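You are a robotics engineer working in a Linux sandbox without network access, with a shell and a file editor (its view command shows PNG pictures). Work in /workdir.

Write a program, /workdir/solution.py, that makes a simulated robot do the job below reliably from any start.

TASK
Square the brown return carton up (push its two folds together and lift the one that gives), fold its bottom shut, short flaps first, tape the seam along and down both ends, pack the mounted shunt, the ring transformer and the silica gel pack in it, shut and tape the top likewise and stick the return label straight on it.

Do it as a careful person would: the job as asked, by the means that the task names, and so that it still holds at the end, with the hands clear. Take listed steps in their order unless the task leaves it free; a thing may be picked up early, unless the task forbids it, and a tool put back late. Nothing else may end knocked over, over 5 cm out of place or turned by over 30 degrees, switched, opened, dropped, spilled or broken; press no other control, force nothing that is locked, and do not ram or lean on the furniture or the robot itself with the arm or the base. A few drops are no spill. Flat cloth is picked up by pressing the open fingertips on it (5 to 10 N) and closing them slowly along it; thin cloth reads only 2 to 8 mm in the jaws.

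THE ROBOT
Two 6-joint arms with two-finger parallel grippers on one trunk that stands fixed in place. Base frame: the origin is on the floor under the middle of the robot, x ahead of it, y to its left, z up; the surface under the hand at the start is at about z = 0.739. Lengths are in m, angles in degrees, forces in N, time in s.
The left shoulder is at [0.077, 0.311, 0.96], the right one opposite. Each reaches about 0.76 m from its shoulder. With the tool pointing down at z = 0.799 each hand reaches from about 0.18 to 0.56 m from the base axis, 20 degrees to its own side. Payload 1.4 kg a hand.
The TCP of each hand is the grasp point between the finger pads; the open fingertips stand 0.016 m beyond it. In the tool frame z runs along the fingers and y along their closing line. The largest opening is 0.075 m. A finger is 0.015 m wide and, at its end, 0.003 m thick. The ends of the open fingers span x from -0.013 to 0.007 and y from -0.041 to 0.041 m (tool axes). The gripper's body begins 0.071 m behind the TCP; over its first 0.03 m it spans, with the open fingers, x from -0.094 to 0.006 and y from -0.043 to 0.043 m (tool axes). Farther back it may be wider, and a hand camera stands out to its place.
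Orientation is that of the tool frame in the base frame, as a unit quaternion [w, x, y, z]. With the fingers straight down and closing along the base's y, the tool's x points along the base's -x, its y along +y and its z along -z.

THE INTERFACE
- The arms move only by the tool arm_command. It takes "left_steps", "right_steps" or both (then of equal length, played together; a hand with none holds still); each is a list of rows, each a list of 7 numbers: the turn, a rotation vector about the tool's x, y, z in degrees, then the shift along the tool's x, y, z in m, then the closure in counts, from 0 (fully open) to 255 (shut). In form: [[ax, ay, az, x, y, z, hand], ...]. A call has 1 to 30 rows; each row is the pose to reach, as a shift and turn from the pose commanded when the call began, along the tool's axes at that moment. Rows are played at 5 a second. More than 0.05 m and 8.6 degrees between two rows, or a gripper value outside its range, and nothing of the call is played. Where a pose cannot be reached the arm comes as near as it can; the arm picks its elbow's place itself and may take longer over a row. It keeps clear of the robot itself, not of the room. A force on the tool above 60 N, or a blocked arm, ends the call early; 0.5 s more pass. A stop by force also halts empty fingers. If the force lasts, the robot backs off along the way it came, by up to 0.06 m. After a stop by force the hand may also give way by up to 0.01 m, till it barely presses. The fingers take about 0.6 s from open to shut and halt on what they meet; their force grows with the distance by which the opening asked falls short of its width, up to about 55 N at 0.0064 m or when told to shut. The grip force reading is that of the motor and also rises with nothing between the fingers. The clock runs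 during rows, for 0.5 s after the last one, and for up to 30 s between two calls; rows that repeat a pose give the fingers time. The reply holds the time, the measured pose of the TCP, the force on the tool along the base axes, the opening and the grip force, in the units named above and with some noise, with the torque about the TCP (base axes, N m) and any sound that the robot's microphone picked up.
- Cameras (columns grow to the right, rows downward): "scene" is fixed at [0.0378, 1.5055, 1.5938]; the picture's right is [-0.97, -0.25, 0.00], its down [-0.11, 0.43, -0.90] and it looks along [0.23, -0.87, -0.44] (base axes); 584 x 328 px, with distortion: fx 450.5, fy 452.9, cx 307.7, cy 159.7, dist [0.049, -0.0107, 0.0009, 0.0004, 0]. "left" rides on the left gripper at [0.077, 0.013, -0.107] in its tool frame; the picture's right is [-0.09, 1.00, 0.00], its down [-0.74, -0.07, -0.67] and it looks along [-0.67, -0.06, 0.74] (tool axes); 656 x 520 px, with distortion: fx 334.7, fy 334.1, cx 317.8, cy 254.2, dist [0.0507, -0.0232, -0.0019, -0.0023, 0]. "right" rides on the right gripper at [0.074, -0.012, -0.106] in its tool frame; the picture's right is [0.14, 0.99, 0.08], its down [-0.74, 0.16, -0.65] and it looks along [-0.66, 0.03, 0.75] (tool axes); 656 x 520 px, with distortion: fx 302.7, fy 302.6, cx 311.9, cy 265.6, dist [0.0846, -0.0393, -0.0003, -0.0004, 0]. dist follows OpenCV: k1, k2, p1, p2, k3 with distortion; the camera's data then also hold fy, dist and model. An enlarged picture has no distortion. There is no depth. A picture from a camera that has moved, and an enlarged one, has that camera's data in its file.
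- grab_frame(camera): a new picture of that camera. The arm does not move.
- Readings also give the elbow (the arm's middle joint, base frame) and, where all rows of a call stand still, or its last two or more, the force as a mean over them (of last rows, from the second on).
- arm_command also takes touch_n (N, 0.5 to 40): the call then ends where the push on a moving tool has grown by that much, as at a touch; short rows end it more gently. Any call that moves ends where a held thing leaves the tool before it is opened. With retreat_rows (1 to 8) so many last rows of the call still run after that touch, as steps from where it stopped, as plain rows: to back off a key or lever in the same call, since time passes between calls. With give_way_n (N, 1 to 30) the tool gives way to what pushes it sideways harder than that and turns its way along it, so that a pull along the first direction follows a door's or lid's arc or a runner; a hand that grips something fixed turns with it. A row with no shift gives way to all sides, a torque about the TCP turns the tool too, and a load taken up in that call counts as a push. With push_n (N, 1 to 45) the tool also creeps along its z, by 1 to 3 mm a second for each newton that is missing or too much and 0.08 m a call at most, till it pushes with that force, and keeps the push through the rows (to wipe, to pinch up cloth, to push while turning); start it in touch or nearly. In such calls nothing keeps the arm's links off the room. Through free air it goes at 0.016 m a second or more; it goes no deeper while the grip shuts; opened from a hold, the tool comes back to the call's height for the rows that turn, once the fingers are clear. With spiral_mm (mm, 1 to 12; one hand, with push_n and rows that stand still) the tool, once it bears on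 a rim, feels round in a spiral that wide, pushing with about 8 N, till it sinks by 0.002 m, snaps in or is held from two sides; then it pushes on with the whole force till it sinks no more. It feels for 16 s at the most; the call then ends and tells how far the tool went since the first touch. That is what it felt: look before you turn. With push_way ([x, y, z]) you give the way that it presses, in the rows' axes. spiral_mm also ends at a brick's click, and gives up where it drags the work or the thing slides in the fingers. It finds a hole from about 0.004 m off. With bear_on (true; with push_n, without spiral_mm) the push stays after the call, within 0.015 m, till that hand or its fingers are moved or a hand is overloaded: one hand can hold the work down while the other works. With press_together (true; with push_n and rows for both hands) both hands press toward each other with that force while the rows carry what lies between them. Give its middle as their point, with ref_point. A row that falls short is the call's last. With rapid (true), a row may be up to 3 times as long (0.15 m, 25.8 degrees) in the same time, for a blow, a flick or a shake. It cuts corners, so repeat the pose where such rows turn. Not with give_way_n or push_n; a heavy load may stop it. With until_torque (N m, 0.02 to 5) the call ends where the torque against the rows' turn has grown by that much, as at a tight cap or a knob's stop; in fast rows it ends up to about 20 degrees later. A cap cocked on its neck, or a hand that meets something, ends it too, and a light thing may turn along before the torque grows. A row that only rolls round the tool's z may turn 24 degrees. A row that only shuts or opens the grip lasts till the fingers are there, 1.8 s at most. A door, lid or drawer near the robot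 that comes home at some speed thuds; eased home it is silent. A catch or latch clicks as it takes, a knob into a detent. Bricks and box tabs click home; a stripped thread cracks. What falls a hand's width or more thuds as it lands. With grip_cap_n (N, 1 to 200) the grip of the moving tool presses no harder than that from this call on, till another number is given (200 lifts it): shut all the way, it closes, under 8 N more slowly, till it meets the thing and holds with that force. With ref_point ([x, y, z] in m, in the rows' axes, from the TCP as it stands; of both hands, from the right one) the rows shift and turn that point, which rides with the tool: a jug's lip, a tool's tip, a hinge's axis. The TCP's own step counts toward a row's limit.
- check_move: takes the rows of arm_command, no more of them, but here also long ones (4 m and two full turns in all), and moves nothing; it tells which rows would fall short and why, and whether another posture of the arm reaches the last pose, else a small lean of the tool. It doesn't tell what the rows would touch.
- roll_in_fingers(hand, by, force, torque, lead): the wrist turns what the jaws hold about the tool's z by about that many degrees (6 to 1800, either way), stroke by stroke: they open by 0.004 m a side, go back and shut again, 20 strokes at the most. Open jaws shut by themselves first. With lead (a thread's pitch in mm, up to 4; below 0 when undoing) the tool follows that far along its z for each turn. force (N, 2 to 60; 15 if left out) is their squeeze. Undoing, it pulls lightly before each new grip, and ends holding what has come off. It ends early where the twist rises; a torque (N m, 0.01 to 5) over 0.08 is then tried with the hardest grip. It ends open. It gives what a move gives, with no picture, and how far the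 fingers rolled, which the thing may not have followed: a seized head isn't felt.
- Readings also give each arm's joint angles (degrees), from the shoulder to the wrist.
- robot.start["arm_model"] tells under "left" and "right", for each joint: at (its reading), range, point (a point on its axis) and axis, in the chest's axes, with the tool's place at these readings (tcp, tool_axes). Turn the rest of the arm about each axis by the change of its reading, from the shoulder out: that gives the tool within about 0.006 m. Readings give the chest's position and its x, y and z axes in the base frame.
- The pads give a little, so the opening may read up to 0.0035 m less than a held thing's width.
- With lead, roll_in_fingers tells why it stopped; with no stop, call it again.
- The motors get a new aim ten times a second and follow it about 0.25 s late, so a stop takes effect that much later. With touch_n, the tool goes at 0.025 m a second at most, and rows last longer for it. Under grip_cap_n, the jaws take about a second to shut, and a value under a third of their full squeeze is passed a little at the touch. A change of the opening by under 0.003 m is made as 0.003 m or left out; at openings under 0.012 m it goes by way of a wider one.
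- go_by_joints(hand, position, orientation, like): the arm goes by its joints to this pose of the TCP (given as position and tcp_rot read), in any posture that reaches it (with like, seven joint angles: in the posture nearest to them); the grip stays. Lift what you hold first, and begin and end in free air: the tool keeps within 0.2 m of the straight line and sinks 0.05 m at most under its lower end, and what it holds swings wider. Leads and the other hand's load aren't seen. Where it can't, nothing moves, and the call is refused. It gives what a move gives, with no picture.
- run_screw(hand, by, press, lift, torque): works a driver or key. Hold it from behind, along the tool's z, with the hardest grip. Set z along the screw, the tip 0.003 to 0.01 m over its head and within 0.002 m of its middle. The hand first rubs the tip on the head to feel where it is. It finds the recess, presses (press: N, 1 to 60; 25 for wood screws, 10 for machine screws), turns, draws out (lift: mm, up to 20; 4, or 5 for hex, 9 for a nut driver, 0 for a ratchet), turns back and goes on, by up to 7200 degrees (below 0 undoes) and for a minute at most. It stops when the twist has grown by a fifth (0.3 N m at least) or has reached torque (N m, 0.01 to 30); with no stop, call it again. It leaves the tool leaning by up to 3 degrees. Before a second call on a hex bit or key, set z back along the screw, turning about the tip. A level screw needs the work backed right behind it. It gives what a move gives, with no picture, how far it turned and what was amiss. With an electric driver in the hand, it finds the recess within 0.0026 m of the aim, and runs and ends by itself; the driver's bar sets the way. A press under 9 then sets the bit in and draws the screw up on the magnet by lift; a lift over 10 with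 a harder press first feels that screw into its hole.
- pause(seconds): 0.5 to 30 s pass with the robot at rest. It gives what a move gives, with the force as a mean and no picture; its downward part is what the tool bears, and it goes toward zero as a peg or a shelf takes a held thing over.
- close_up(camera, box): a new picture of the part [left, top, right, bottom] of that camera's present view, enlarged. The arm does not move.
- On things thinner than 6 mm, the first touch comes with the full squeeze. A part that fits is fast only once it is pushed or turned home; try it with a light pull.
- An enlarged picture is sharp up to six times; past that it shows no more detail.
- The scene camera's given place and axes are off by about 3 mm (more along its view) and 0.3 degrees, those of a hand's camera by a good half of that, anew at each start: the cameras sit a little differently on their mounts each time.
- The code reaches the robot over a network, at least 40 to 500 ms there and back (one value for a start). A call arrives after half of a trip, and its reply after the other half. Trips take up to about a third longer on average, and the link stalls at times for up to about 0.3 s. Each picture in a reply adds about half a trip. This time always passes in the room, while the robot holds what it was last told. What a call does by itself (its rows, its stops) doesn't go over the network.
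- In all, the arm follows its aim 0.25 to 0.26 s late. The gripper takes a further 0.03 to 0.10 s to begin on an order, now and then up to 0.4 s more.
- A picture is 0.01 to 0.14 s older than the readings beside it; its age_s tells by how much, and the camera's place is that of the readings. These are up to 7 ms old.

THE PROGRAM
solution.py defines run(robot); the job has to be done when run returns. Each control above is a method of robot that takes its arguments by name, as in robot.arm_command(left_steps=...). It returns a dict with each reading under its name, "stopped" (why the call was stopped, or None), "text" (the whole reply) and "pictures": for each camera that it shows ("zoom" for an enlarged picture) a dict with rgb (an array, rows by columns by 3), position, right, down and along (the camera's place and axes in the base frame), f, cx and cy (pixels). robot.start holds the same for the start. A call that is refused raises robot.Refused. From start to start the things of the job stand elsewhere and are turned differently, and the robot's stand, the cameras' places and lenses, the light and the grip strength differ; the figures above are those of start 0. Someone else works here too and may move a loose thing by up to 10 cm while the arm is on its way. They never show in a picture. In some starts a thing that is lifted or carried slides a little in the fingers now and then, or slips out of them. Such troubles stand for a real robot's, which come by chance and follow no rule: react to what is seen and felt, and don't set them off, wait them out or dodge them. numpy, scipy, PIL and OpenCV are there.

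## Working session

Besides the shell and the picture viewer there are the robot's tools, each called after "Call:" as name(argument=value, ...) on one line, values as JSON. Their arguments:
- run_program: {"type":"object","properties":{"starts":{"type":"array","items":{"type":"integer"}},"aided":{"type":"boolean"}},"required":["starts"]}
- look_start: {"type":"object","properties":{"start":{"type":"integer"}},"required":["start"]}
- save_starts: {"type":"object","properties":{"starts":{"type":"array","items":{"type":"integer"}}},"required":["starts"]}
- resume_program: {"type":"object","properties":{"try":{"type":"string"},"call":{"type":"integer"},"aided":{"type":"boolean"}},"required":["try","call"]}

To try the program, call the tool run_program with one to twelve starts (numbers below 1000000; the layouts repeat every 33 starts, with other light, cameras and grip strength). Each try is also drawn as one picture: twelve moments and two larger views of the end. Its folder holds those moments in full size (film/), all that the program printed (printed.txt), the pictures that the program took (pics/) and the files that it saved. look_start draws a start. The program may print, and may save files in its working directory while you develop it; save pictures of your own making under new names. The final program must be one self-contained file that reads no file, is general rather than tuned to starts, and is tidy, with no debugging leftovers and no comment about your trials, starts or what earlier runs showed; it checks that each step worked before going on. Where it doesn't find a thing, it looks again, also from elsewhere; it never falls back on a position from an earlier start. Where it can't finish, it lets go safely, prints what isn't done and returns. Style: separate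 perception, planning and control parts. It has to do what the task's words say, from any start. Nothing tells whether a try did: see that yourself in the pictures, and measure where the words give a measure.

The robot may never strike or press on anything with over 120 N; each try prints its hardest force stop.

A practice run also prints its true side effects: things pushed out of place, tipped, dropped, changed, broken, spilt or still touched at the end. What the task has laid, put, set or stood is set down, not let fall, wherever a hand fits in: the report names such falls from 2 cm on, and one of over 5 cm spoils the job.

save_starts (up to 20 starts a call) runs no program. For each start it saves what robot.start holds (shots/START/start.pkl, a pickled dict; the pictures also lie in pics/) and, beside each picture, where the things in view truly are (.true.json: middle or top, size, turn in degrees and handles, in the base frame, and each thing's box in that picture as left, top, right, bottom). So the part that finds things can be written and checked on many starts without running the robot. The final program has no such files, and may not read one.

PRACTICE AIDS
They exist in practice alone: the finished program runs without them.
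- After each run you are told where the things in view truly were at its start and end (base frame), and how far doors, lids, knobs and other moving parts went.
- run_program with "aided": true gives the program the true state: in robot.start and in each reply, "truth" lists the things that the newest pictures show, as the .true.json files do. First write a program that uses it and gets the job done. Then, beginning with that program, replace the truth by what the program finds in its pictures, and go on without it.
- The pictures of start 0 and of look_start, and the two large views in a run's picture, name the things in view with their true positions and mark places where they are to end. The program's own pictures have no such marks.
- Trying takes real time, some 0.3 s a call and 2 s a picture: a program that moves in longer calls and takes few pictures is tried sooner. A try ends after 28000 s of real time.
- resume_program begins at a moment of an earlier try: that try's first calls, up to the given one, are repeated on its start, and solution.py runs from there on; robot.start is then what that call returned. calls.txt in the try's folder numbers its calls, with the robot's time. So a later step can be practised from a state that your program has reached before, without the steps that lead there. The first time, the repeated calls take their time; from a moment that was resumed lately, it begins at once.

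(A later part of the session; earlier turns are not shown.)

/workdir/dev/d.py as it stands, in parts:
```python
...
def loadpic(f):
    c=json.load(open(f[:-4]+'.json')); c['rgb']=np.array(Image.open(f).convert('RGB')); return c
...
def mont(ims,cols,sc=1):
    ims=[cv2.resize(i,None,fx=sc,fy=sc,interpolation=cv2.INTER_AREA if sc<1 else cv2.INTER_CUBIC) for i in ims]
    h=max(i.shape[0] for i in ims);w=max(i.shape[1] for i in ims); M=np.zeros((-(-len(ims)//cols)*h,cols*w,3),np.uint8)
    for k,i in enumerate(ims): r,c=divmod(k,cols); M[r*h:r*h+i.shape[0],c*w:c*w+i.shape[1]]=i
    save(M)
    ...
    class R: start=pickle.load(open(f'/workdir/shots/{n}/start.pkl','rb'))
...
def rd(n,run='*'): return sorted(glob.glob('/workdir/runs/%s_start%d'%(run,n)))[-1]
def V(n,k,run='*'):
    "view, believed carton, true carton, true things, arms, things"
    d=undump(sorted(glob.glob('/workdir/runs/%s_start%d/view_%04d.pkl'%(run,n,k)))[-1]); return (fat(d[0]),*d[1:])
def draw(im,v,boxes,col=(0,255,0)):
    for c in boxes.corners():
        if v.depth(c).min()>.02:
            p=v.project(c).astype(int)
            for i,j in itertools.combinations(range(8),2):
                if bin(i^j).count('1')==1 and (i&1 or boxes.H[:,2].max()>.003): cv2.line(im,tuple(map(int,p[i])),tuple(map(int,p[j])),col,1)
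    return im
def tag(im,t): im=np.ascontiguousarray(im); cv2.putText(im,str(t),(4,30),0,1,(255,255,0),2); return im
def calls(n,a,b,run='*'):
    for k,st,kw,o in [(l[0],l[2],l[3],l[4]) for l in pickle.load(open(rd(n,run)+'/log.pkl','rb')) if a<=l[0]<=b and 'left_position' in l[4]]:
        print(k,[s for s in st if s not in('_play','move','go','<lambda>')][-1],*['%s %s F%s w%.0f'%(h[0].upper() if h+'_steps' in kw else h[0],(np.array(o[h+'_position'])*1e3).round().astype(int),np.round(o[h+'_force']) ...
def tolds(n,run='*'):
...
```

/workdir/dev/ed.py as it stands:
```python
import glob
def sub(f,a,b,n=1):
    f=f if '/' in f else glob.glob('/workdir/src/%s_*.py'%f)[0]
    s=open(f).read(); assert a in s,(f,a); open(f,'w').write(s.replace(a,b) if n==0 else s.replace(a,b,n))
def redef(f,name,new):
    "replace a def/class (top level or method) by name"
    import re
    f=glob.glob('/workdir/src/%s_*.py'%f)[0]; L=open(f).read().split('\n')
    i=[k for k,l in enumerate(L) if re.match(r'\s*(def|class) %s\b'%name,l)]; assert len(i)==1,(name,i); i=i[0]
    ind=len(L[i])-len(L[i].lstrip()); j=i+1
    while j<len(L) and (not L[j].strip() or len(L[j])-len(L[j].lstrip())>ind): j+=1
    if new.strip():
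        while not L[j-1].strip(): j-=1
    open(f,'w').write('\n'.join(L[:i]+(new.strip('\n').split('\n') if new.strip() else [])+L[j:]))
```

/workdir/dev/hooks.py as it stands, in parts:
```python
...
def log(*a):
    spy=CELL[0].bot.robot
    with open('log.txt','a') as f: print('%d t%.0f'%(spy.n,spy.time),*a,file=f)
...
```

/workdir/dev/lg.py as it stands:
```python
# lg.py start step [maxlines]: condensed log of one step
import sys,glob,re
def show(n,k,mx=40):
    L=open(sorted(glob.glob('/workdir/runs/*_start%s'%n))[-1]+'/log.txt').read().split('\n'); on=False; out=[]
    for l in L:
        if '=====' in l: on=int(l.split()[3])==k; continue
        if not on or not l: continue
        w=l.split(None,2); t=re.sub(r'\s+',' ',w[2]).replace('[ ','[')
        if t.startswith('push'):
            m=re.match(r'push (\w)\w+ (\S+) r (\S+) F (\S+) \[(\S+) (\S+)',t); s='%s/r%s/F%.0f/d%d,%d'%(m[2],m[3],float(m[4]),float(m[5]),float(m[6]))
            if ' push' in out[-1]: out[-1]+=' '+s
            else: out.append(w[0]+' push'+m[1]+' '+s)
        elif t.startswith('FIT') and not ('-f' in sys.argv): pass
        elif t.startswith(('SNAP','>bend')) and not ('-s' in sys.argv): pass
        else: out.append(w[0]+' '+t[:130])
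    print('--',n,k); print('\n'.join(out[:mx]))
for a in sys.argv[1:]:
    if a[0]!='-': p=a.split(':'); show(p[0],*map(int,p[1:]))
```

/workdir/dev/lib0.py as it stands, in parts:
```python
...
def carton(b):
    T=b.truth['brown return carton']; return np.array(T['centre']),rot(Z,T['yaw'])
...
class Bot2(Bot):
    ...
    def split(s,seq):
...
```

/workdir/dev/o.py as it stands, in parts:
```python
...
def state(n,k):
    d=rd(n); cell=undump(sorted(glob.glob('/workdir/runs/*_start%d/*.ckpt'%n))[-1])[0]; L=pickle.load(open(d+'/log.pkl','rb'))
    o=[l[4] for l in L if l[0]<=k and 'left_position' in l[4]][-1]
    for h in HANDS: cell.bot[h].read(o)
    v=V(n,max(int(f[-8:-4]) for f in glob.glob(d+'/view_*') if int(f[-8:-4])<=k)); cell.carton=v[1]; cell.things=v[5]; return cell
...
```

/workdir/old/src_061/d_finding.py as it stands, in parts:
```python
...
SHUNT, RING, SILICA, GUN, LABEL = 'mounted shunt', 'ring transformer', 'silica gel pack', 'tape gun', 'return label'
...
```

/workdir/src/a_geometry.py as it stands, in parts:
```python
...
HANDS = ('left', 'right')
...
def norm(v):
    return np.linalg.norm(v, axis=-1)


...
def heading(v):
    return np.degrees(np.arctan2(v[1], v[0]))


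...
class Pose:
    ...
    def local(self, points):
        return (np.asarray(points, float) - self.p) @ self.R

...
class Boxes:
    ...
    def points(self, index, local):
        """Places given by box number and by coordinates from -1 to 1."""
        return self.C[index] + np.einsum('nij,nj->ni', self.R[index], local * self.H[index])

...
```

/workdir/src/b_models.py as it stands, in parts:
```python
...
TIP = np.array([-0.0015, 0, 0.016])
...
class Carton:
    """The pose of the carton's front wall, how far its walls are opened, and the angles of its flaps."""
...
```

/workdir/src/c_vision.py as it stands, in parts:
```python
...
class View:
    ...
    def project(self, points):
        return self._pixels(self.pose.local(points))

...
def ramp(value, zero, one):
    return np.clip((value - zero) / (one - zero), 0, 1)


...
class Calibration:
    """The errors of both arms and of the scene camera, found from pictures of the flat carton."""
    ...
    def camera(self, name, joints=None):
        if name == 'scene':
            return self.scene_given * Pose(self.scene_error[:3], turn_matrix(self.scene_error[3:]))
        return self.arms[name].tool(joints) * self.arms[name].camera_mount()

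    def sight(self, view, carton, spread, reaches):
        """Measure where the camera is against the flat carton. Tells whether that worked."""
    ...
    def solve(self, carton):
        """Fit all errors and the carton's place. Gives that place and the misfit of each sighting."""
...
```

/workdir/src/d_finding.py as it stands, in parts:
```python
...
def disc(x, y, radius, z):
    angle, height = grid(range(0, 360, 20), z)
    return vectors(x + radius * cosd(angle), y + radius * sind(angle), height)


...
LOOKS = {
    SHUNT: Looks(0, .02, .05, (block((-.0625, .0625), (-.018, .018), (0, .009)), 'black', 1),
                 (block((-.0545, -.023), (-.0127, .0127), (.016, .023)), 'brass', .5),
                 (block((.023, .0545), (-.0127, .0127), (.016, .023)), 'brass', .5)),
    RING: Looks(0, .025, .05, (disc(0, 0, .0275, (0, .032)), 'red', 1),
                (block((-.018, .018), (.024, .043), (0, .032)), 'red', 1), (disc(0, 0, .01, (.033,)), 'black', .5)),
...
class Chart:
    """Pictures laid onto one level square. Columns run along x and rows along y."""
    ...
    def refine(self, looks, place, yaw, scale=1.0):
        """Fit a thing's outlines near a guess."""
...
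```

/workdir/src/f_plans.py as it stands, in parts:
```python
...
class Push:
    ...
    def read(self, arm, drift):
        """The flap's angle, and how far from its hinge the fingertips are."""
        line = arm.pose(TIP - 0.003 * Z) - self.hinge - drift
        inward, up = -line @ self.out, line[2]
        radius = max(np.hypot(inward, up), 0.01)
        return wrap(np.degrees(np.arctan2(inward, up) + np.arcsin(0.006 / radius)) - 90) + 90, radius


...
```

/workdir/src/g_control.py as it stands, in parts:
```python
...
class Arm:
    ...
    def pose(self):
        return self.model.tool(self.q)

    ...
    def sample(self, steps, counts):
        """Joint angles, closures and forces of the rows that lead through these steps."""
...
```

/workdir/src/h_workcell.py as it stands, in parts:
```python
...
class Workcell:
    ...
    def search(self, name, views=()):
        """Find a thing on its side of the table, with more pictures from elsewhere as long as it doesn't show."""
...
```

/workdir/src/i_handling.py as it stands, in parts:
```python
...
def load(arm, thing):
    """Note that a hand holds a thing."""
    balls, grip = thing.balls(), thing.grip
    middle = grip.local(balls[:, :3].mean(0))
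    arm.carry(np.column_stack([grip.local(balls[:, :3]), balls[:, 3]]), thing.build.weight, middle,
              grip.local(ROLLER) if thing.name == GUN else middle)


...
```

```bash
cd /workdir
python3 dev/lg.py 34:2:22 | cut -c1-230; python3 dev/lg.py 37:1:26 | cut -c1-160
```

```text
-- 34 2
102 PLAN stand the carton up [20. 41. inf] ['right']
102 >carry_by_flap right
109 GRIP right 0.0027
118 CARTON [0.44 0.015 0.879] yaw -90 up 0 op 74 fl [3 1 0 0 0 1 0 0]
118 PAIR plan_short_flap [26. 151. 12.] [20. 118. 6.] gap 31
123 GRIP left 0.0026
127 pushr 20/r65/F4/d-1,-3 41/r64/F4/d-1,-3 59/r64/F4/d-1,-2 76/r63/F4/d0,-1 95/r60/F4/d1,-1 114/r60/F4/d1,2 133/r60/F3/d1,2 154/r60/F3/d1,2
144 CARTON [0.443 0.036 0.879] yaw -90 up 0 op 88 fl [5 92 -2 1 0 1 0 0]
144 PLAN turn the carton [23. 136. 46.] ['right']
144 >carry_by_flap right
150 GRIP right 0.0026
159 CARTON [0.408 -0.001 0.879] yaw -90 up 0 op 88 fl [5 92 -2 1 0 1 0 0]
159 PAIR plan_short_flap [15. 128. 14.] [28. 151. 44.] gap 37
164 GRIP right 0.0026
168 pushl -1/r60/F4/d0,0 1/r60/F7/d0,0 2/r60/F9/d-1,0 4/r60/F11/d-1,0 5/r60/F13/d-1,1 6/r60/F15/d-1,1 7/r60/F16/d-1,1
184 CARTON [0.411 -0.004 0.879] yaw -91 up 0 op 88 fl [5 92 -1 2 0 1 0 0]
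184 PAIR plan_short_flap [16. 126. 14.] [30. 151. 44.] gap 41
189 GRIP right 0.0026
192 pushl 4/r60/F4/d1,0 5/r60/F7/d1,0 6/r60/F9/d0,0 7/r60/F11/d0,0 9/r61/F13/d0,1 10/r60/F15/d0,1 10/r61/F16/d0,1
208 CARTON [0.415 -0.011 0.879] yaw -92 up 0 op 88 fl [4 92 -1 2 0 1 0 0]
208 PAIR plan_short_flap [15. 123. 14.] [30. 151. 44.] gap 41
213 GRIP right 0.0026
-- 37 1
64 FLATPLACE [0.449 0.093] -78 [0.47 0.09] -85
64 PARK tape gun [0.321 -0.311] -83
64 >pick tape gun
67 GLANCE tape gun [67] [0.429 -0.282] 11 m 0.96 v 0.84 s 1.00 ERR [5. -0.] 0.1
72 GRIP right 0.0217
75 >put tape gun
76 >set_down tape gun
81 >drag_flat
81 PAIR plan_drag [47. 123. inf] [34. 70. inf] gap 85
91 CARTON [0.468 0.016 0.752] yaw -80 up None op 2 fl [0 0 0 0 0 0 -1 -1]
91 >open_walls
100 STOP stopped in row 3 (left hand): the force on the tool changed by as much as was asked; the commanded pose now lies on the row's
118 CARTON [0.447 0.157 0.752] yaw -84 up None op 2 fl [0 0 0 0 0 0 0 0]
119 >let_go
124 CARTON [0.447 0.155 0.752] yaw -83 up None op 2 fl [0 0 0 0 -2 0 -1 -1]
124 FLATPLACE [0.438 0.229] -83 [0.47 0.12] -85
124 PARK ring transformer [0.454 0.428] 67
124 >pick ring transformer
127 GLANCE ring transformer [127] [0.446 0.423] -174 m 0.83 v 1.00 s 0.96 ERR [-1. 1.] 0.1
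129 FIND ring transformer [129] [0.444 0.424] -173 m 0.80 v 1.00 s 1.00 ERR [-3. 2.] 1.5
129 >pull mounted shunt
129 PLAN reach the mounted shunt [29. 17. inf] []
134 FIND mounted shunt [134] [0.537 0.43 ] 70 m 0.70 v 0.66 s 0.98 ERR [-1. 3.] -0.8
134 >drag_flat
134 PAIR plan_drag [38. 60. inf] [24. 86. inf] gap 128
145 CARTON [0.468 0.083 0.753] yaw -81 up None op 3 fl [0 0 0 0 8 0 -2 -1]
```

```bash
cd /workdir && cat > dev/sq.py <<'E'
# sq.py start:attempt ...: fingertips in the carton frame during open_walls (mm), told pose too
exec(open('/workdir/dev/o.py').read().split("if __name__")[0])
for a in sys.argv[1:]:
    n,i=map(int,a.split(':')); t=open(rd(n)+'/log.txt').read().split('\n'); j=[k for k,l in enumerate(t) if '>open_walls' in l][i]; k0=int(t[j].split()[0])
    cell=state(n,k0); P=cell.carton.pose; tc=V(n,max(int(f[-8:-4]) for f in glob.glob(rd(n)+'/view_*') if int(f[-8:-4])<=k0))[2]
    res=[l for l in t[j:] if 'SNAP open' in l or 'FAIL' in l][0]
    print('--',a,'true-est',(P.local(tc.pose.p)*1e3).round() if tc else '',' '.join(res.split()[4:])[:60]); out={'left':[],'right':[]}
    for k,f,st,kw,o in pickle.load(open(rd(n)+'/log.pkl','rb')):
        if k>k0 and 'open_walls' in st and 'approach' not in st and 'expect' not in st and f=='arm_command' and k<k0+30:
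            for h in HANDS:
                arm=cell.bot[h]; arm.read(o); tip=min((arm.pose(TIP+s*Y*arm.opening/2) for s in(1,-1)),key=lambda p:p[2])
                if h+'_steps' in kw or h=='left': out[h].append(('*' if h+'_steps' in kw else '')+','.join('%.0f'%x for x in P.local(tip)*1e3)+('(%.0f)'%o[h+'_force'][2]))
    for h in HANDS: print(' ',h[0],*out[h][:-3 if h=='left' else -2])
E
python3 dev/sq.py 37:0 38:0 42:0 35:0 35:1 35:2 34:0 44:0 57:0
```

```text
-- 37:0 true-est [ -3. -16.  -0.] [0.448 0.154 0.752] yaw -84 up None op 2 fl [ 1 0 0 -1 0 0 -
  l *6,-158,8(2) *7,-142,10(2) *7,-141,8(6) *8,-141,9(2) *10,-144,8(4) 10,-144,8(4) 10,-144,8(4) 10,-144,8(4) 10,-144,8(4) 10,-144,8(5) 10,-145,8(7) 10,-159,-1(2) 9,-160,-2(3)
  r *270,-19,5(3) *270,-19,5(2) *270,-19,5(2) *270,-19,5(2) *259,-18,5(-1) *252,-21,36(-4) *57,-39,135(2) *0,-39,95(1)
-- 38:0 true-est [ -6. -16.   0.] [0.477 0.187 0.747] yaw -84 up None op 2 fl [0 0 0 0 0 0 0 0
  l *5,-159,9(3) *5,-145,10(4) *4,-145,9(8) *5,-145,10(3) *7,-150,8(4) 7,-150,8(3) 7,-150,8(2) -0,-163,0(3) -0,-163,0(3) -0,-163,0(3) -0,-163,0(3) -0,-163,0(1) -0,-163,0(2)
  r *269,-16,5(2) *269,-16,5(-0) *268,-16,5(-1) *267,-16,5(0) *254,-17,4(-1) *240,-23,41(-3) *56,-37,140(0) *-2,-39,95(2)
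-- 42:0 true-est [ 7. 15.  0.] the carton was not found
  l *16,-128,8(3) *16,-127,8(2) *15,-113,9(2) *15,-112,9(9) *15,-113,10(3) *11,-134,-1(3) 11,-134,-1(3) 11,-134,-1(3) 11,-134,-1(3) 11,-134,-1(4) 11,-134,-1(3) 11,-134,-1(3)
  r *280,11,3(2) *279,13,4(1) *259,12,3(-1) *251,10,43(-2) *68,-8,138(0) *7,-14,91(1)
-- 35:0 true-est [ -6. -11.  -0.] the carton was not found
  l *0,-152,8(2) *1,-139,10(4) *1,-138,10(6) *2,-136,11(2) *4,-140,9(6) 4,-140,9(5) 4,-140,9(6) 4,-140,9(5) 4,-140,9(6) 4,-140,9(5) 3,-141,10(7) -3,-153,0(3) -3,-153,0(3)
  r *266,-19,5(2) *266,-20,2(2) *267,-19,6(1) *267,-20,4(2) *256,-20,3(0) *248,-21,35(-4) *57,-35,132(-0) *-5,-36,94(2)
-- 35:1 true-est [12.  0. -0.] [ 0.462 -0.023 0.746] yaw -90 up None op 2 fl [ 1 0 0 -1 1 1
  l *4,-142,9(3) *5,-126,11(2) *5,-126,10(5) *6,-124,11(3) *8,-128,9(5) 8,-128,9(5) 8,-128,9(4) 8,-128,9(5) 8,-128,9(5) 7,-130,10(6) -3,-143,-0(4) -3,-143,-0(5)
  r *281,-30,5(2) *281,-30,5(2) *280,-31,4(2) *268,-29,3(0) *264,-28,38(-4) *66,-30,139(2) *3,-28,94(2)
-- 35:2 true-est [ 1. -2.  0.] [0.466 0.048 0.818] yaw -91 up None op 86 fl [ 0 0 0 0 1 1 -
  l *-0,-142,8(2) *1,-130,9(3) *-0,-128,5(3) *1,-128,4(2) *3,-131,2(8) 3,-131,2(8) 3,-131,2(8) 3,-131,2(8) 3,-131,2(9) 3,-131,2(8) 2,-131,1(7)
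  r *274,-27,5(2) *274,-30,3(1) *262,-28,3(-1) *252,-32,39(-4) *63,-27,141(1) *6,-27,110(7)
-- 34:0 true-est [21.  1.  0.] [0.492 0.102 0.826] yaw -107 up None op 86 fl [0 0 0 0 0 0 0
  l *10,-140,8(2) *11,-127,8(3) *12,-125,4(3) *13,-122,4(1) *15,-125,2(4) 15,-126,2(4) 15,-126,2(4) 15,-126,2(5) 15,-126,2(5) 15,-126,2(5) 15,-126,2(6) 14,-126,1(4) 11,-127,1(5)
  r *292,-41,2(3) *291,-37,3(1) *291,-41,2(-0) *290,-37,3(1) *274,-38,1(5) *270,-39,38(-4) *81,-28,138(2) *21,-23,107(6)
-- 44:0 true-est [-5. -4. -0.] [0.503 0.133 0.816] yaw -105 up None op 86 fl [0 0 0 0 0 0 0
  l *-12,-150,8(3) *-9,-142,11(1) *-11,-147,8(1) *-11,-132,8(2) *-10,-130,4(3) *-9,-120,5(-2) *-9,-124,3(7) -9,-124,3(7) -9,-124,3(8) -9,-124,3(7) -9,-124,3(10) -10,-125,3(8) -15,-126,3(8)
  r *264,-32,2(3) *266,-34,3(-2) *248,-34,0(4) *244,-36,38(-5) *56,-34,135(0) *-11,-32,106(5)
-- 57:0 true-est [-16. -20.   0.] [0.451 0.13 0.817] yaw -83 up None op 86 fl [0 0 0 0 0 0 0 0
  l *-15,-162,8(3) *-13,-148,8(2) *-15,-147,5(3) *-14,-148,4(2) *-12,-151,3(4) -12,-151,3(5) -12,-151,3(4) -12,-151,3(6) -12,-151,3(4) -12,-151,3(4)
  r *256,-35,4(2) *240,-33,3(0) *235,-38,36(-5) *45,-44,140(2) *-9,-45,107(6)
```

```bash
cd /workdir && for n in 37 38 57; do echo $n; grep -E "FLATPLACE|CARTON|>open_w" runs/065_start$n/log.txt | cut -c1-64 | head -14 | awk '{$2="";print}' | sed 's/up None.*//' | tr '\n' '|'; echo; done; head -30 runs/065_start41/log.txt | cut -c1-200; grep -E "FIND ring|FAIL|FIT" runs/065_start42/log.txt | cut -c1-150 | awk 'NR<14||NR>22' | head -24
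```

```text
37
64  FLATPLACE [0.449 0.093] -78 [0.47 0.09] -85|91  CARTON [0.468 0.016 0.752] yaw -80 |91  >open_walls|118  CARTON [0.447 0.157 0.752] yaw -84 |124  CARTON [0.447 0.155 0.752] yaw -83 |124  FLATPLACE [0.438 0.229] -83 [0.47 0.12] -85|145  CARTON [0.468 0.083 0.753] yaw -81 |154  CARTON [0.468 0.081 0.753] yaw -81 |163  CARTON [0.469 0.08 0.753] yaw -82 |172  CARTON [0.468 0.08 0.753] yaw -81 |181  CARTON [0.469 0.08 0.753] yaw -82 |186  CARTON [0.467 0.081 0.753] yaw -81 |186  FLATPLACE [0.456 0.155] -81 [0.47 0.12] -85|195  CARTON [0.469 0.079 0.753] yaw -82 |
38
73  FLATPLACE [0.457 0.131] -68 [0.499 0.12 ] -85|82  CARTON [0.497 0.048 0.747] yaw -80 |82  >open_walls|109  CARTON [0.477 0.189 0.747] yaw -84 |115  CARTON [0.477 0.185 0.747] yaw -84 |115  FLATPLACE [0.469 0.26 ] -84 [0.499 0.12 ] -85|137  CARTON [0.503 0.085 0.748] yaw -82 |146  CARTON [0.505 0.081 0.747] yaw -81 |155  CARTON [0.504 0.072 0.747] yaw -82 |164  CARTON [0.505 0.073 0.748] yaw -82 |173  CARTON [0.506 0.073 0.749] yaw -82 |178  CARTON [0.505 0.074 0.748] yaw -82 |178  FLATPLACE [0.494 0.149] -82 [0.499 0.12 ] -85|187  CARTON [0.506 0.073 0.748] yaw -82 |
57
65  FLATPLACE [0.415 0.166] -84 [0.47 0.12] -85|92  CARTON [0.454 0.066 0.745] yaw -83 |101  CARTON [0.453 0.066 0.745] yaw -83 |110  CARTON [0.454 0.066 0.745] yaw -83 |119  CARTON [0.454 0.066 0.745] yaw -83 |128  CARTON [0.454 0.065 0.745] yaw -83 |133  CARTON [0.454 0.066 0.745] yaw -83 |133  FLATPLACE [0.445 0.14 ] -83 [0.47 0.12] -85|142  CARTON [0.456 0.064 0.745] yaw -83 |151  CARTON [0.455 0.064 0.745] yaw -83 |160  CARTON [0.456 0.064 0.745] yaw -83 |169  CARTON [0.456 0.064 0.745] yaw -83 |178  CARTON [0.457 0.063 0.745] yaw -83 |183  CARTON [0.457 0.063 0.745] yaw -83 |
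0 t0 ===== 0 find the things
8 t17 FLAT ERR [  7 -47  -6] r [-0.2 -0.   1.4] op 0.0 fl [0 0 0 0 0 0 0 0]
43 t105 FAIL calibrate the pictures of the flat carton disagree
43 t105 >let_go
48 t113 >let_go
49 t115 >let_go
50 t117 >let_go
60 t170 FIND ring transformer [51, 53] [0.704 0.177] -96 m 0.79 v 1.00 s 0.94 ERR [2. 2.] 2.6
62 t178 FIND ring transformer [62] None
62 t178 FIND ring transformer [53, 62] None
64 t182 FIND ring transformer [64] None
64 t182 FIND ring transformer [62, 64] None
66 t187 FIND ring transformer [66] None
66 t187 FIND ring transformer [64, 66] None
68 t192 FIND ring transformer [68] None
68 t192 FIND ring transformer [66, 68] None
70 t198 FIND ring transformer [70] None
75 t209 FIT [73, 75] 0.99/262 ERR [1 2 1] r [0.1 0.  0.2] op 0.8 fl [0 0 0 0 0 0 0 0]
128 t360 FIND ring transformer [119, 121] [0.703 0.177] -89 m 0.76 v 1.00 s 0.95 ERR [3. 0.] 9.3
130 t367 FIND ring transformer [130] None
170 t470 FIT [167, 170] 0.33/198 ERR [  -7 -112    0] r [-0.1 -0.  -0.3] op 0.3 fl [ 0  0  0  0  0  0  2 -3]
170 t470 FIT [167, 170] 0.29/252 ERR [ -5 -77  29] r [-0.1 -0.   0.3] op 22.8 fl [0 0 0 0 0 0 0 3]
170 t470 FIT [167, 170] 0.29/223 ERR [ -3 -91  51] r [-0.1 -0.   1.4] op 43.8 fl [0 0 0 0 0 0 0 0]
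170 t470 FAIL see_carton the carton was not found
170 t470 FAIL open_walls the carton was not found
175 t478 FIT [173, 175] 0.23/302 ERR [ -13 -166   72] r [-0.1 -0.  -0.5] op 81.1 fl [0 0 0 0 0 0 0 0]
175 t478 FIT [173, 175] 0.27/262 ERR [  0 -67  72] r [-0.1 -0.  -1. ] op 86.4 fl [0 0 0 0 0 4 0 0]
175 t478 FIT [173, 175] 0.33/193 ERR [  -8 -114    0] r [-0.1 -0.  -0.2] op -0.1 fl [ 0  0  0  0  0  0  2 -3]
175 t478 FIT [173, 175] 0.28/251 ERR [ -5 -77  28] r [-0.1 -0.   0.3] op 22.6 fl [0 0 0 0 0 0 0 2]
175 t478 FIT [173, 175] 0.28/222 ERR [ -3 -91  51] r [-0.1 -0.   1.4] op 43.5 fl [0 0 0 0 0 0 0 0]
175 t478 FAIL see_carton the carton was not found
```

```bash
cd /workdir && cat > /tmp/t.py <<'E'
exec(open('/workdir/dev/d.py').read())
calls(57,93,98); T=tolds(57)
for k in range(93,99):
    if len(T[k][2])==2: print(k,{h:(r.p[[0,5,9,12,15,-1]]*1e3).round().astype(int).tolist() for h,r in T[k][2].items()},len(T[k][2]['left'].p))
ims=[]
for n,k in [(41,k) for k in (8,14,20,28,32,38)]+[(42,53),(42,62),(42,64),(42,130)]:
    k=min((int(f[-8:-4]) for f in glob.glob(rd(n)+'/view_*')),key=lambda j:abs(j-k)); v,c,tc,T,arms,things=V(n,k)
    ims.append(tag(draw(v.rgb.copy(),v,c.panels) if c else v.rgb,'%d:%d'%(n,k)))
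mont(ims,5,.5)
E
python3 /tmp/t.py
```

```text
93 follow L [349 179 804] F[ 4  0 -2] w0 r [ 459 -160  931] F[ 0  0 -2] w0 
95 follow l [349 179 804] F[ 5 -1 -2] w0 R [381 -72 808] F[0 0 2] w0 
97 drag_flat L [376 166 804] F[ 0  1 -3] w0 R [397 -90 803] F[ 0 -1 -3] w0 
98 follow L [458 239 936] F[-5 -2 -1] w0 r [397 -90 804] F[-1  0 -2] w0 
97 {'left': [[345, 181, 792], [344, 181, 759], [354, 177, 755], [372, 164, 754], [376, 162, 765], [382, 160, 815]], 'right': [[375, -73, 790], [375, -75, 757], [381, -80, 751], [395, -94, 750], [400, -91, 765], [404, -87, 817]]} 22
```

View /workdir/dev/m.png

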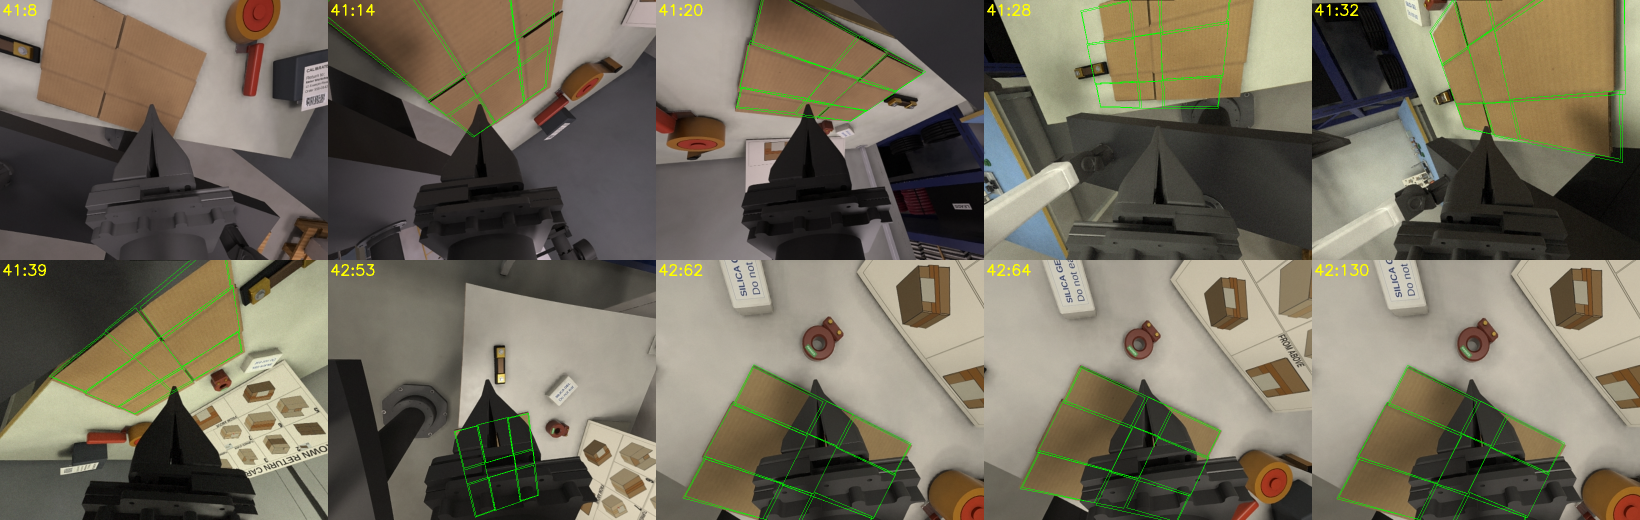

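```bash
cd /workdir && sed -n 1,150p src/d_finding.py | cut -c1-170
```

```text
# ======================================================================== perception: finding things on the table


def block(x, y, z):
    return corners(*zip(x, y, z))


def disc(x, y, radius, z):
    angle, height = grid(range(0, 360, 20), z)
    return vectors(x + radius * cosd(angle), y + radius * sind(angle), height)


class Looks:
    """How a thing looks: convex parts (points, kind of surface, weight), the lowest first.

    Its origin lies `level` above the table, its markings `top` above that, and its size varies by `spread`."""

    def __init__(self, level, top, spread, *parts):
        self.level, self.top, self.spread, self.parts = level, top, spread, parts
        self.radius = max(norm(points[:, :2]).max() for points, _, _ in parts)


FLAT = 'flat carton'
LOOKS = {
    SHUNT: Looks(0, .02, .05, (block((-.0625, .0625), (-.018, .018), (0, .009)), 'black', 1),
                 (block((-.0545, -.023), (-.0127, .0127), (.016, .023)), 'brass', .5),
                 (block((.023, .0545), (-.0127, .0127), (.016, .023)), 'brass', .5)),
    RING: Looks(0, .025, .05, (disc(0, 0, .0275, (0, .032)), 'red', 1),
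                (block((-.018, .018), (.024, .043), (0, .032)), 'red', 1), (disc(0, 0, .01, (.033,)), 'black', .5)),
    SILICA: Looks(0, .028, .05, (block((-.0425, .0425), (-.026, .026), (.02, .028)), 'white', .1),
                  (block((-.03, .03), (.004, .013), (.028, .028)), 'blue', 1),
                  (block((-.03, .03), (-.0135, -.0045), (.028, .028)), 'blue', 1)),
    GUN: Looks(.029, .022, 0, (block((-.1535, -.023), (-.0285, -.0065), (-.021, .021)), 'red', 1),
               (disc(.034, .008, .054, (-.024, .024)), 'warm', .1), (disc(.034, .008, .036, (.026,)), 'red', 1)),
    LABEL: Looks(.075, 0, 0, (block((-.06, .06), (-.026, .084), (-.01, 0)), 'dark', 1),
                 (block((-.038, .038), (-.057, .057), (0, 0)), 'white', 1),
                 (block((-.029, .029), (-.004, .046), (0, 0)), 'print', .3),
                 (block((-.028, .028), (-.041, -.019), (0, 0)), 'grey', .3)),
    FLAT: Looks(CARD / 2, .008, 0, (block((-.11, .26), (-.13, .13), (0, .01)), 'card', 1))}


def closing(image, size):
    return cv2.morphologyEx(image, cv2.MORPH_CLOSE, np.ones((size, size), np.uint8))


def surface_kinds(view, pixels, step):
    """How well each cell of a grid, `step` metres fine, shows each kind of surface."""
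    light, red, yellow = np.moveaxis(view.sample(view.colour, pixels) - np.float32([0, *view.grey]), 2, 0)
    stroke, around = (int(size / step + 0.5) * 2 + 1 for size in (0.003, 0.03))
    shade = light - cv2.dilate(cv2.blur(light, (3, 3)), np.ones((around, around), np.uint8))
    paper, warmth = closing(shade, stroke), red + yellow
    white = ramp(paper, -.65, -.35) * ramp(warmth, .3, .2)
    return {'light': light, 'dark': ramp(shade, -.45, -.75), 'black': ramp(shade, -.6, -.95), 'white': white,
            'print': np.minimum(4 * cv2.blur(white * ramp(paper - shade, .06, .2), (2 * stroke - 1,) * 2), 1),
            'grey': ramp(cv2.blur(shade, (stroke, stroke)), -.08, -.18) * ramp(paper, -.8, -.6), 'red': ramp(red - .5 * yellow, .17, .29),
            'brass': 1.3 * ramp(yellow - red, .05, .2), 'card': view.sample(view.card, pixels), 'warm': ramp(warmth, .25, .4),
            'blue': 2.2 * white * ramp(closing(warmth, 2 * stroke + 1) - warmth, .04, .11) * ramp(warmth, -.04, -.12)}


class Chart:
    """Pictures laid onto one level square. Columns run along x and rows along y."""

    def __init__(self, views, centre, radius, step):
        u = np.arange(-radius, radius, step)
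        self.step, self.points = step, centre + vectors(u[None], u[:, None], 0)
        self.eyes, self.seen, self.kinds = [], [], []
        for view in views:
            line = view.pose.p - self.points
            seen = view.sees(self.points) & (line[..., 2] > 0.35 * norm(line))
            if seen.mean() > 0.02:
                self.eyes.append(view.pose.p)
                self.seen.append(seen * np.float32(np.minimum(0.45 / norm(line), 1) ** 2))
                self.kinds.append(surface_kinds(view, view.project(self.points), step))

    def mean(self, kind, unseen=0.4):
        total = sum(seen * kinds[kind] for seen, kinds in zip(self.seen, self.kinds))
        return np.float32((total + 0.05 * unseen) / (sum(self.seen) + 0.05))

    def _paint(self, looks, pose, scale, eye, corner, size):
        """Which part of a thing covers each cell of a window, as seen from a place."""
        image = np.zeros(size, np.uint8)
        for number, (points, _, _) in enumerate(looks.parts, 1):
            rays = pose(points * scale) - eye
            cells = (eye + rays * (corner[2] - eye[2]) / np.minimum(rays[:, 2:], -0.01) - corner)[:, :2] / self.step
            cells -= 0.4 * np.sign(cells - cells.mean(0))
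            cv2.fillConvexPoly(image, cv2.convexHull(np.rint(16 * cells).astype(np.int32)), number, shift=4)
        return image

    def guesses(self, looks, allowed, count):
        """The places and turns at which a thing's top view matches best."""
        half = int(looks.radius / self.step) + 2
        means = {kind: self.mean(kind) - 0.5 for _, kind, _ in looks.parts}
        corner, yaws, scores = np.array([-half * self.step, -half * self.step, 0]), np.arange(0, 360, 10.0), []
        for yaw in yaws:
            image = self._paint(looks, Pose(0 * X, rot(Z, yaw)), 1, 100 * Z, corner, (2 * half + 1,) * 2)
            parts = [cv2.filter2D(means[kind], -1, np.float32(image == k) / (image == k).sum())
                     for k, (_, kind, _) in enumerate(looks.parts, 1)]
            scores.append(np.where(allowed, np.mean(parts, 0) + np.min(parts, 0), -9))
        best, found = np.max(scores, 0), []
        for _ in range(count):
            cell = np.unravel_index(best.argmax(), best.shape)
            if best[cell] > -0.6:
                found.append((self.points[cell] - looks.top * Z, yaws[np.argmax([s[cell] for s in scores])]))
            best[norm(self.points - self.points[cell]) < 0.6 * looks.radius] = -9
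        return found

    def refine(self, looks, place, yaw, scale=1.0):
        """Fit a thing's outlines near a guess."""
        reach = looks.radius * 1.15 + 0.04
        low, high = (np.maximum((place + s * reach - self.points[0, 0]) / self.step, 0).astype(int) for s in (-1, 1))
        window = np.s_[low[1]:high[1], low[0]:high[0]]
        corner, size = self.points[low[1], low[0]], self.seen[0][window].shape
        near = norm((self.points[window] - place)[..., :2]) < looks.radius
        k = np.argmax([(seen[window][near] > 0).mean() ** 3 * unit(eye - place)[2] / norm(eye - place)
                       for seen, eye in zip(self.seen, self.eyes)])
        seen, weights = self.seen[k][window] > 0, np.array([weight for _, _, weight in looks.parts])

        def unpack(x):
            return Pose(place + 0.01 * np.array([x[0], x[1], 0]), rot(Z, yaw + 8 * x[2])), scale + looks.spread * x[3]

        def tally(x):
            image = self._paint(looks, *unpack(x), self.eyes[k], corner, size)
            parts = [(image == j, self.kinds[k][kind][window]) for j, (_, kind, _) in enumerate(looks.parts, 1)]
            return np.array([(kind[part] @ seen[part], seen[part].sum(), part.sum()) for part, kind in parts]).T

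        def cost(x):
            matched, shown, _ = tally(x)
            return (2 * x[3] ** 2 + 0.2 * x[:3] @ x[:3]) * 1e-5 / self.step ** 2 - weights @ (matched - 0.5 * shown)

        x = np.zeros(4)
        for width in (1, 0.3):
            x = minimize(cost, x, method='Nelder-Mead', options={
                'initial_simplex': x + width * (np.eye(5, 4) - 0.2), 'xatol': 0.02, 'fatol': 1, 'maxfev': 150}).x
        matched, shown, whole = tally(x)
        shares = np.minimum((matched + 3) / (shown + 5), 1)
        return Sighting(*unpack(x), (shares.mean() + shares.min()) / 2, shown @ weights / (whole @ weights + 1))


class Sighting:
    """Where a thing was seen, its size against the usual one, how well it matched and how much of it showed."""

    def __init__(self, pose, scale, match, visible):
        self.pose, self.scale, self.match, self.visible = pose, scale, match, visible


def find_thing(name, views, table, near, within, taken=Boxes()):
    """The best sighting of a thing within some distance of a point and outside other things, or None."""
    looks = LOOKS[name]
    radius = within + looks.radius + 0.03
    chart = Chart(views, np.array([*near[:2], table + looks.level + looks.top]), radius, max(0.001, radius / 190))
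```

```bash
cd /workdir && sed -n 151,168p src/d_finding.py | cut -c1-170; cat > /tmp/t.py <<'E'
exec(open('/workdir/dev/d.py').read())
ims=[]
for n,k,name in ((42,62,RING),(42,53,RING),(37,127,RING)):
    v,c,tc,T,arms,things=V(n,k); P=T[name]; L=LOOKS[name]; tab=c.pose.p[2]-.002
    ch=Chart([v],np.array([*P.p[:2],tab+L.top]),.1,.001); s=ch.refine(L,np.array([*P.p[:2],tab]),heading(P.R[:,0])); K=ch.kinds[0]
    col=v.sample(v.colour,v.project(ch.points))-np.float32([0,*v.grey]); r=norm(ch.points[...,:2]-P.p[:2]); m=(r>.014)&(r<.024)
    print(n,k,s.match,s.visible,s.scale,'ring',np.median(col[m],0),'grey',v.grey,'table',np.median(col[(r>.05)&(r<.06)],0))
    ims+=[cv2.remap(v.rgb,*np.float32(np.moveaxis(v.project(ch.points),2,0)),1)]+[np.uint8(np.dstack([K['red'],K['black'],0*K['red']])*255)]
mont(ims,6,1.2)
E
python3 /tmp/t.py; grep -hE "FIND|GLANCE" runs/06[45]*/log.txt | python3 -c "
import sys,re,collections
D=collections.defaultdict(list)
for l in sys.stdin:
    m=re.search(r'(FIND|GLANCE) (\w+).* m (\S+) v',l)
    if m: D[m.group(2)].append(float(m.group(3)))
for k,v in D.items(): print(k,len(v),sorted(v)[:10],sorted(v)[len(v)//2])"
```

```text
    if not chart.eyes:
        return None
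    allowed = (norm((chart.points - near)[..., :2]) < within) & (taken.distance(chart.points) > 0.005)
    found = [chart.refine(looks, place, yaw + turn) for place, yaw in chart.guesses(looks, allowed, 3 if within > 0.2 else 1)
             for turn in (0, 180)]
    return max((s for s in found if s.match > 0.6 and s.visible > 0.4), key=lambda s: s.match, default=None)


def confirm_thing(thing, view):
    """A sighting of a thing close to where it is taken to be, or None."""
    looks = LOOKS[thing.name]
    chart = Chart([view], thing.pose.p + looks.top * Z, 1.15 * looks.radius + 0.04, 0.001)
    if not chart.eyes:
        return None
    sighting = chart.refine(looks, thing.pose.p, heading(thing.pose.R[:, 0]), thing.scale)
    return sighting if sighting.match > 0.6 and sighting.visible > 0.15 else None


42 62 0.5864637885447614 0.9996713769306605 0.979293831740456 ring [4.551 0.389 0.076] grey [0.043 0.082] table [ 5.151 -0.005  0.   ]
42 53 0.7953369630120501 0.7148724331051649 0.9212847492617501 ring [4.513 0.491 0.146] grey [0.043 0.082] table [ 5.261 -0.004  0.001]
37 127 0.8237271559539863 0.9997054925636872 0.9550472143168067 ring [4.138 0.486 0.167] grey [-0.032  0.097] table [4.867 0.006 0.007]
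tape 45 [0.73, 0.74, 0.76, 0.8, 0.8, 0.84, 0.86, 0.86, 0.86, 0.87] 0.91
return 29 [0.63, 0.74, 0.77, 0.8, 0.81, 0.82, 0.82, 0.83, 0.85, 0.85] 0.88
mounted 34 [0.65, 0.7, 0.72, 0.74, 0.75, 0.75, 0.76, 0.77, 0.78, 0.78] 0.87
ring 45 [0.61, 0.61, 0.63, 0.64, 0.66, 0.68, 0.68, 0.71, 0.72, 0.74] 0.8
silica 26 [0.95, 0.97, 0.97, 0.97, 0.98, 0.98, 0.98, 0.98, 0.98, 0.99] 0.99
```

View /workdir/dev/m.png

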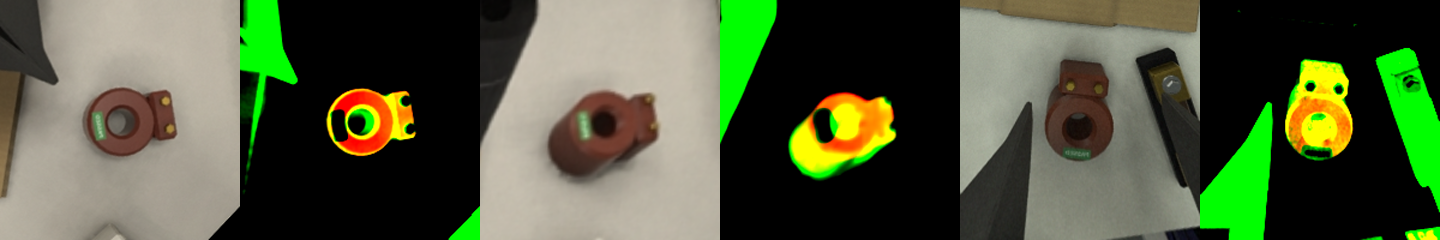

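```bash
cd /workdir && cat > /tmp/e.py <<'E'
exec(open('/workdir/dev/ed.py').read())
sub('d',"(disc(0, 0, .01, (.033,)), 'black', .5))","(disc(0, 0, .01, (.033,)), 'hole', .5))")
sub('d',"""    white = ramp(paper, -.65, -.35) * ramp(warmth, .3, .2)
    return {'light': light, 'dark': ramp(shade, -.45, -.75), 'black': ramp(shade, -.6, -.95), 'white': white,""",
"""    white, black, ruby = ramp(paper, -.65, -.35) * ramp(warmth, .3, .2), ramp(shade, -.6, -.95), ramp(red - .5 * yellow, .17, .29)
    return {'light': light, 'dark': ramp(shade, -.45, -.75), 'black': black, 'white': white, 'hole': np.maximum(black, 1 - ruby),""")
sub('d',"'red': ramp(red - .5 * yellow, .17, .29),","'red': ruby,")
E
python3 /tmp/e.py; sed -n '/^class Calibration/,$p' src/c_vision.py | cut -c1-170;  sed -n '/^def find_flat_carton/,/^def search_flaps/p' src/d_finding.py | cut -c1-170
```

```text
class Calibration:
    """The errors of both arms and of the scene camera, found from pictures of the flat carton."""

    SCENE_SPREAD = np.array([.003, .003, .006, .3, .3, .3])
    JITTER = np.diag(np.array([.001] * 3 + [.17] * 3) ** 2)

    def __init__(self, start):
        self.arms = {h: ArmModel(h, read_pose(start, h).inverse() * camera_pose(start['pictures'][h])) for h in HANDS}
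        self.scene_given, self.scene_error = camera_pose(start['pictures']['scene']), np.zeros(6)
        self.sightings = []

    def camera(self, name, joints=None):
        if name == 'scene':
            return self.scene_given * Pose(self.scene_error[:3], turn_matrix(self.scene_error[3:]))
        return self.arms[name].tool(joints) * self.arms[name].camera_mount()

    def sight(self, view, carton, spread, reaches):
        """Measure where the camera is against the flat carton. Tells whether that worked."""
        flat = carton_panels(2).at(carton)
        fits = [Fit([view], lambda x: [flat.at(nudge(x, view.pose.p))], spread, reaches, seed) for seed in range(2)]
        fit = max(fits, key=lambda f: f.share * f.count)
        if fit.share < 0.7 or fit.count < 40:
            return False
        seen = nudge(fit.x, view.pose.p) * carton
        weight = np.linalg.cholesky(np.linalg.inv(2 * fit.cov + self.JITTER)).T @ np.kron(np.eye(2), seen.R)
        self.sightings.append((view.camera, view.joints, seen.inverse() * view.pose, weight))
        return True

    def solve(self, carton):
        """Fit all errors and the carton's place. Gives that place and the misfit of each sighting."""
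        spread = np.concatenate([ArmModel.SPREAD, ArmModel.SPREAD, self.SCENE_SPREAD, [.1, .1, .02, 20]])
        mean = np.concatenate([ArmModel.MEAN, ArmModel.MEAN, np.zeros(10)])

        def unpack(z):
            x = mean + z * spread
            self.arms['left'].x, self.arms['right'].x, self.scene_error = x[:18], x[18:36], x[36:42]
            return Pose(carton.p + x[42:45], rot(Z, x[45]) @ carton.R)

        def misfits(z):
            to_carton, rows = unpack(z).inverse(), []
            for name, joints, seen, weight in self.sightings:
                expected = to_carton * self.camera(name, joints)
                rows.append(weight @ np.concatenate([expected.p - seen.p, turn_vector(expected.R @ seen.R.T)]))
            return np.array(rows)

        z = least_squares(lambda z: np.concatenate([misfits(z).ravel(), z]), np.zeros(len(spread)), max_nfev=4).x
        misfit = norm(misfits(z))
        return unpack(z), misfit


def read_pose(reply, hand):
    w, x, y, z = reply[hand + '_tcp_rot']
    return Pose(reply[hand + '_position'], Rotation.from_quat([x, y, z, w]).as_matrix())


def camera_pose(picture):
    axes = np.column_stack([picture['right'], picture['down'], picture['along']])
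    return Pose(picture['position'], Rotation.from_matrix(axes).as_matrix())


def find_flat_carton(view, table, near):
    """The flat carton's pose. The slots between its flaps are off centre and tell which way round it lies."""
    sighting = find_thing(FLAT, [view], table, near, 0.35)
    if sighting is None or sighting.visible < 0.7 or sighting.match < 0.8:
        return None
    slots = vectors(np.arange(0.03, 0.05, 0.001)[:, None], np.outer([-1, 1], np.arange(0.065, 0.125, 0.003)).ravel(), 0.009)
    light, found = np.ascontiguousarray(view.colour[..., 0]), []
    for turn in (0.0, 180.0):
        pose = sighting.pose.turned(rot(Z, turn), Carton(sighting.pose).middle)
        fit = Fit([view], lambda x: [Carton(nudge(x, view.pose.p) * pose).panels], [.015] * 3 + [3] * 3)
        points = (nudge(fit.x, view.pose.p) * pose)(slots)
        darkness = view.sample(closing(light, 15) - light, view.project(points)) * view.sees(points)
        found.append((darkness.mean(1).max(), pose))
    (faint, _), (clear, pose) = sorted(found, key=lambda f: f[0])
    return pose if clear > 1.5 * faint + 0.03 else None


def search_carton(views, carton, within, turns):
    """The carton slid to where its outline covers the most card and tape."""
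    steps = np.linspace(-within, within, 15)
    x, y, turn = grid(steps, steps, turns)
    motions = carton.slide(carton.middle + vectors(x, y, 0), turn)
    points = motions[:, None](carton.panels.corners().reshape(-1, 3))
    scores = np.zeros(len(x))
    for view in views:
        warm = ramp((view.colour[..., 1:] - view.grey).sum(2) / view.tint.sum(), .4, .7)
        gain = cv2.resize((warm - 0.5) * view.free, None, fx=0.25, fy=0.25, interpolation=cv2.INTER_AREA)
        for k, pixels in enumerate(view.project(points).astype(np.int32)):
            inside = cv2.fillConvexPoly(np.zeros(gain.shape, np.uint8), cv2.convexHull(pixels), 1, shift=2)
            scores[k] += gain[inside > 0].sum()
    return carton.moved(motions[scores.argmax()])


def fit_carton(views, carton, shift=0.015, shear=5.0, bend=5.0):
    """The carton's state fitted to the edges in some pictures, and that fit."""
    upper = np.repeat([carton.upper_end == BOTTOM, carton.upper_end != BOTTOM], 4)

    def state(x):
        flaps = carton.flaps.copy()
        flaps[upper] += x[4:8]
        return Carton(carton.slide(carton.middle + [x[0], x[1], 0], x[2]) * carton.pose, carton.opening + x[3], flaps)

    def model(x):
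        panels = state(x).panels
        return [panels.at(Pose(camera_error)) for camera_error in x[8:].reshape(-1, 3)]

    spread = [shift, shift, 400 * shift, shear] + [bend] * 4 + [0.0015] * 3 * len(views)
    fit = max((Fit(views, model, spread, seed=seed) for seed in range(2)), key=lambda f: f.share)
    return state(fit.x), fit


def rim_evidence(views, panels):
    """How many more of the panels' rim points lie on an edge than would by chance."""
    total = 0.0
    for view in views:
        index, _, *rims = visible_rims(view, panels)
        if len(index):
            total += (rim_scores(view, *rims, 2).max(1) - 0.4).sum()
    return total


def search_flaps(views, carton):
```

```bash
cd /workdir && cat > dev/tcal.py <<'E'
# tcal.py start...: replay the calibration on a run's pictures
exec(open('/workdir/dev/d.py').read())
for n in map(int,sys.argv[1:]):
    d=rd(n); L=pickle.load(open(d+'/log.pkl','rb')); ks=[l[0] for l in L if l[1]=='grab_frame' and 'calibrate' in l[2]][:16]
    st=dict([l[4] for l in L if 'left_position' in l[4]][0]); st['pictures']={c:loadpic(sorted(glob.glob(d+'/pics/*_%s.png'%c))[0]) for c in('left','right','scene')}
    cal=Calibration(st); carton=V(n,ks[0])[1]; out=[]
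    for i,k in enumerate(ks):
        v=V(n,k)[0]
        if i%8==0: good=0; continue
        v.pose=cal.camera(v.camera,v.joints); spread, reaches = ([.008] * 3 + [2] * 3, (35, 10, 4)) if good else ([.015] * 3 + [4] * 3, (60, 15, 4))
        if cal.sight(v,carton.pose,spread,reaches): pose,m=cal.solve(carton.pose); carton=Carton(pose); good+=1; out.append('%d:%.1f'%(k,m[-1]))
        else: out.append('%d:-'%k)
    print(n,*out,m.round(1),cal.arms['left'].x[:9].round(3))
E
ls runs/065_start41/pics | head -4; python3 dev/tcal.py 41; python3 - <<'E'
exec(open('/workdir/dev/d.py').read())
L=pickle.load(open(rd(41)+'/log.pkl','rb'))
for l in L[41:]:
    if 'left_position' in l[4]: print(l[0],l[1],l[2][-5:-2],l[4]['right_joint angles'],l[4]['left_joint angles'])
E
```

```text
000_left.json
000_left.png
000_right.json
000_right.png
41 12:0.2 14:1.0 16:2.9 18:1.8 20:2.6 22:1.6 24:2.3 30:0.8 32:1.2 34:2.2 36:1.5 39:4.9 41:8.9 43:2.9 [1.6 1.7 4.7 2.6 3.6 1.5 3.4 1.8 3.2 3.9 2.6 6.4 8.9 2.9] [-1.726 -0.047  0.836  3.707 -0.257 -0.888  0.012  0.001 -0.   ]
42 arm_command ['survey', 'calibrate', 'travel'] [37.5, 9.0, 0.0, 153.6, -32.4, 64.3, 110.3] [-15.0, -7.1, 0.0, 96.6, 86.1, 90.7, -15.6]
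44 pause ['_run_module_as_main', '_run_code', '<module>'] [37.5, 9.0, 0.0, 153.7, -32.8, 64.5, 110.3] [-15.0, -7.1, 0.0, 96.6, 86.1, 90.7, -15.6]
45 arm_command ['_run_code', '<module>', 'let_go'] [37.5, 9.0, 0.0, 153.7, -33.0, 64.5, 110.3] [-15.0, -7.1, 0.0, 96.6, 86.1, 90.7, -15.6]
46 arm_command ['_run_module_as_main', '_run_code', '<module>'] [37.6, 9.0, 0.0, 153.7, -33.0, 64.5, 110.3] [-15.0, -7.1, 0.0, 96.6, 86.1, 90.7, -15.6]
47 arm_command ['<module>', 'let_go', 'go'] [36.0, 1.7, 0.0, 145.3, -16.9, 63.3, 109.0] [-15.0, -7.1, 0.0, 96.6, 86.1, 90.7, -15.6]
48 arm_command ['_run_module_as_main', '_run_code', '<module>'] [36.0, 1.7, 0.0, 145.3, -16.7, 63.0, 108.9] [-15.0, -7.1, 0.0, 96.6, 86.1, 90.7, -15.6]
49 pause ['_run_module_as_main', '_run_code', '<module>'] [36.0, 1.7, 0.0, 145.3, -16.7, 63.0, 108.9] [-15.0, -7.1, 0.0, 96.6, 86.1, 90.7, -15.6]
50 pause ['_run_module_as_main', '_run_code', '<module>'] [36.0, 1.7, 0.0, 145.3, -16.7, 63.0, 108.9] [-15.0, -7.1, 0.0, 96.6, 86.1, 90.7, -15.6]
51 pause ['_run_module_as_main', '_run_code', '<module>'] [36.0, 1.7, 0.0, 145.3, -16.7, 63.0, 108.9] [-15.0, -7.1, 0.0, 96.6, 86.1, 90.7, -15.6]
```

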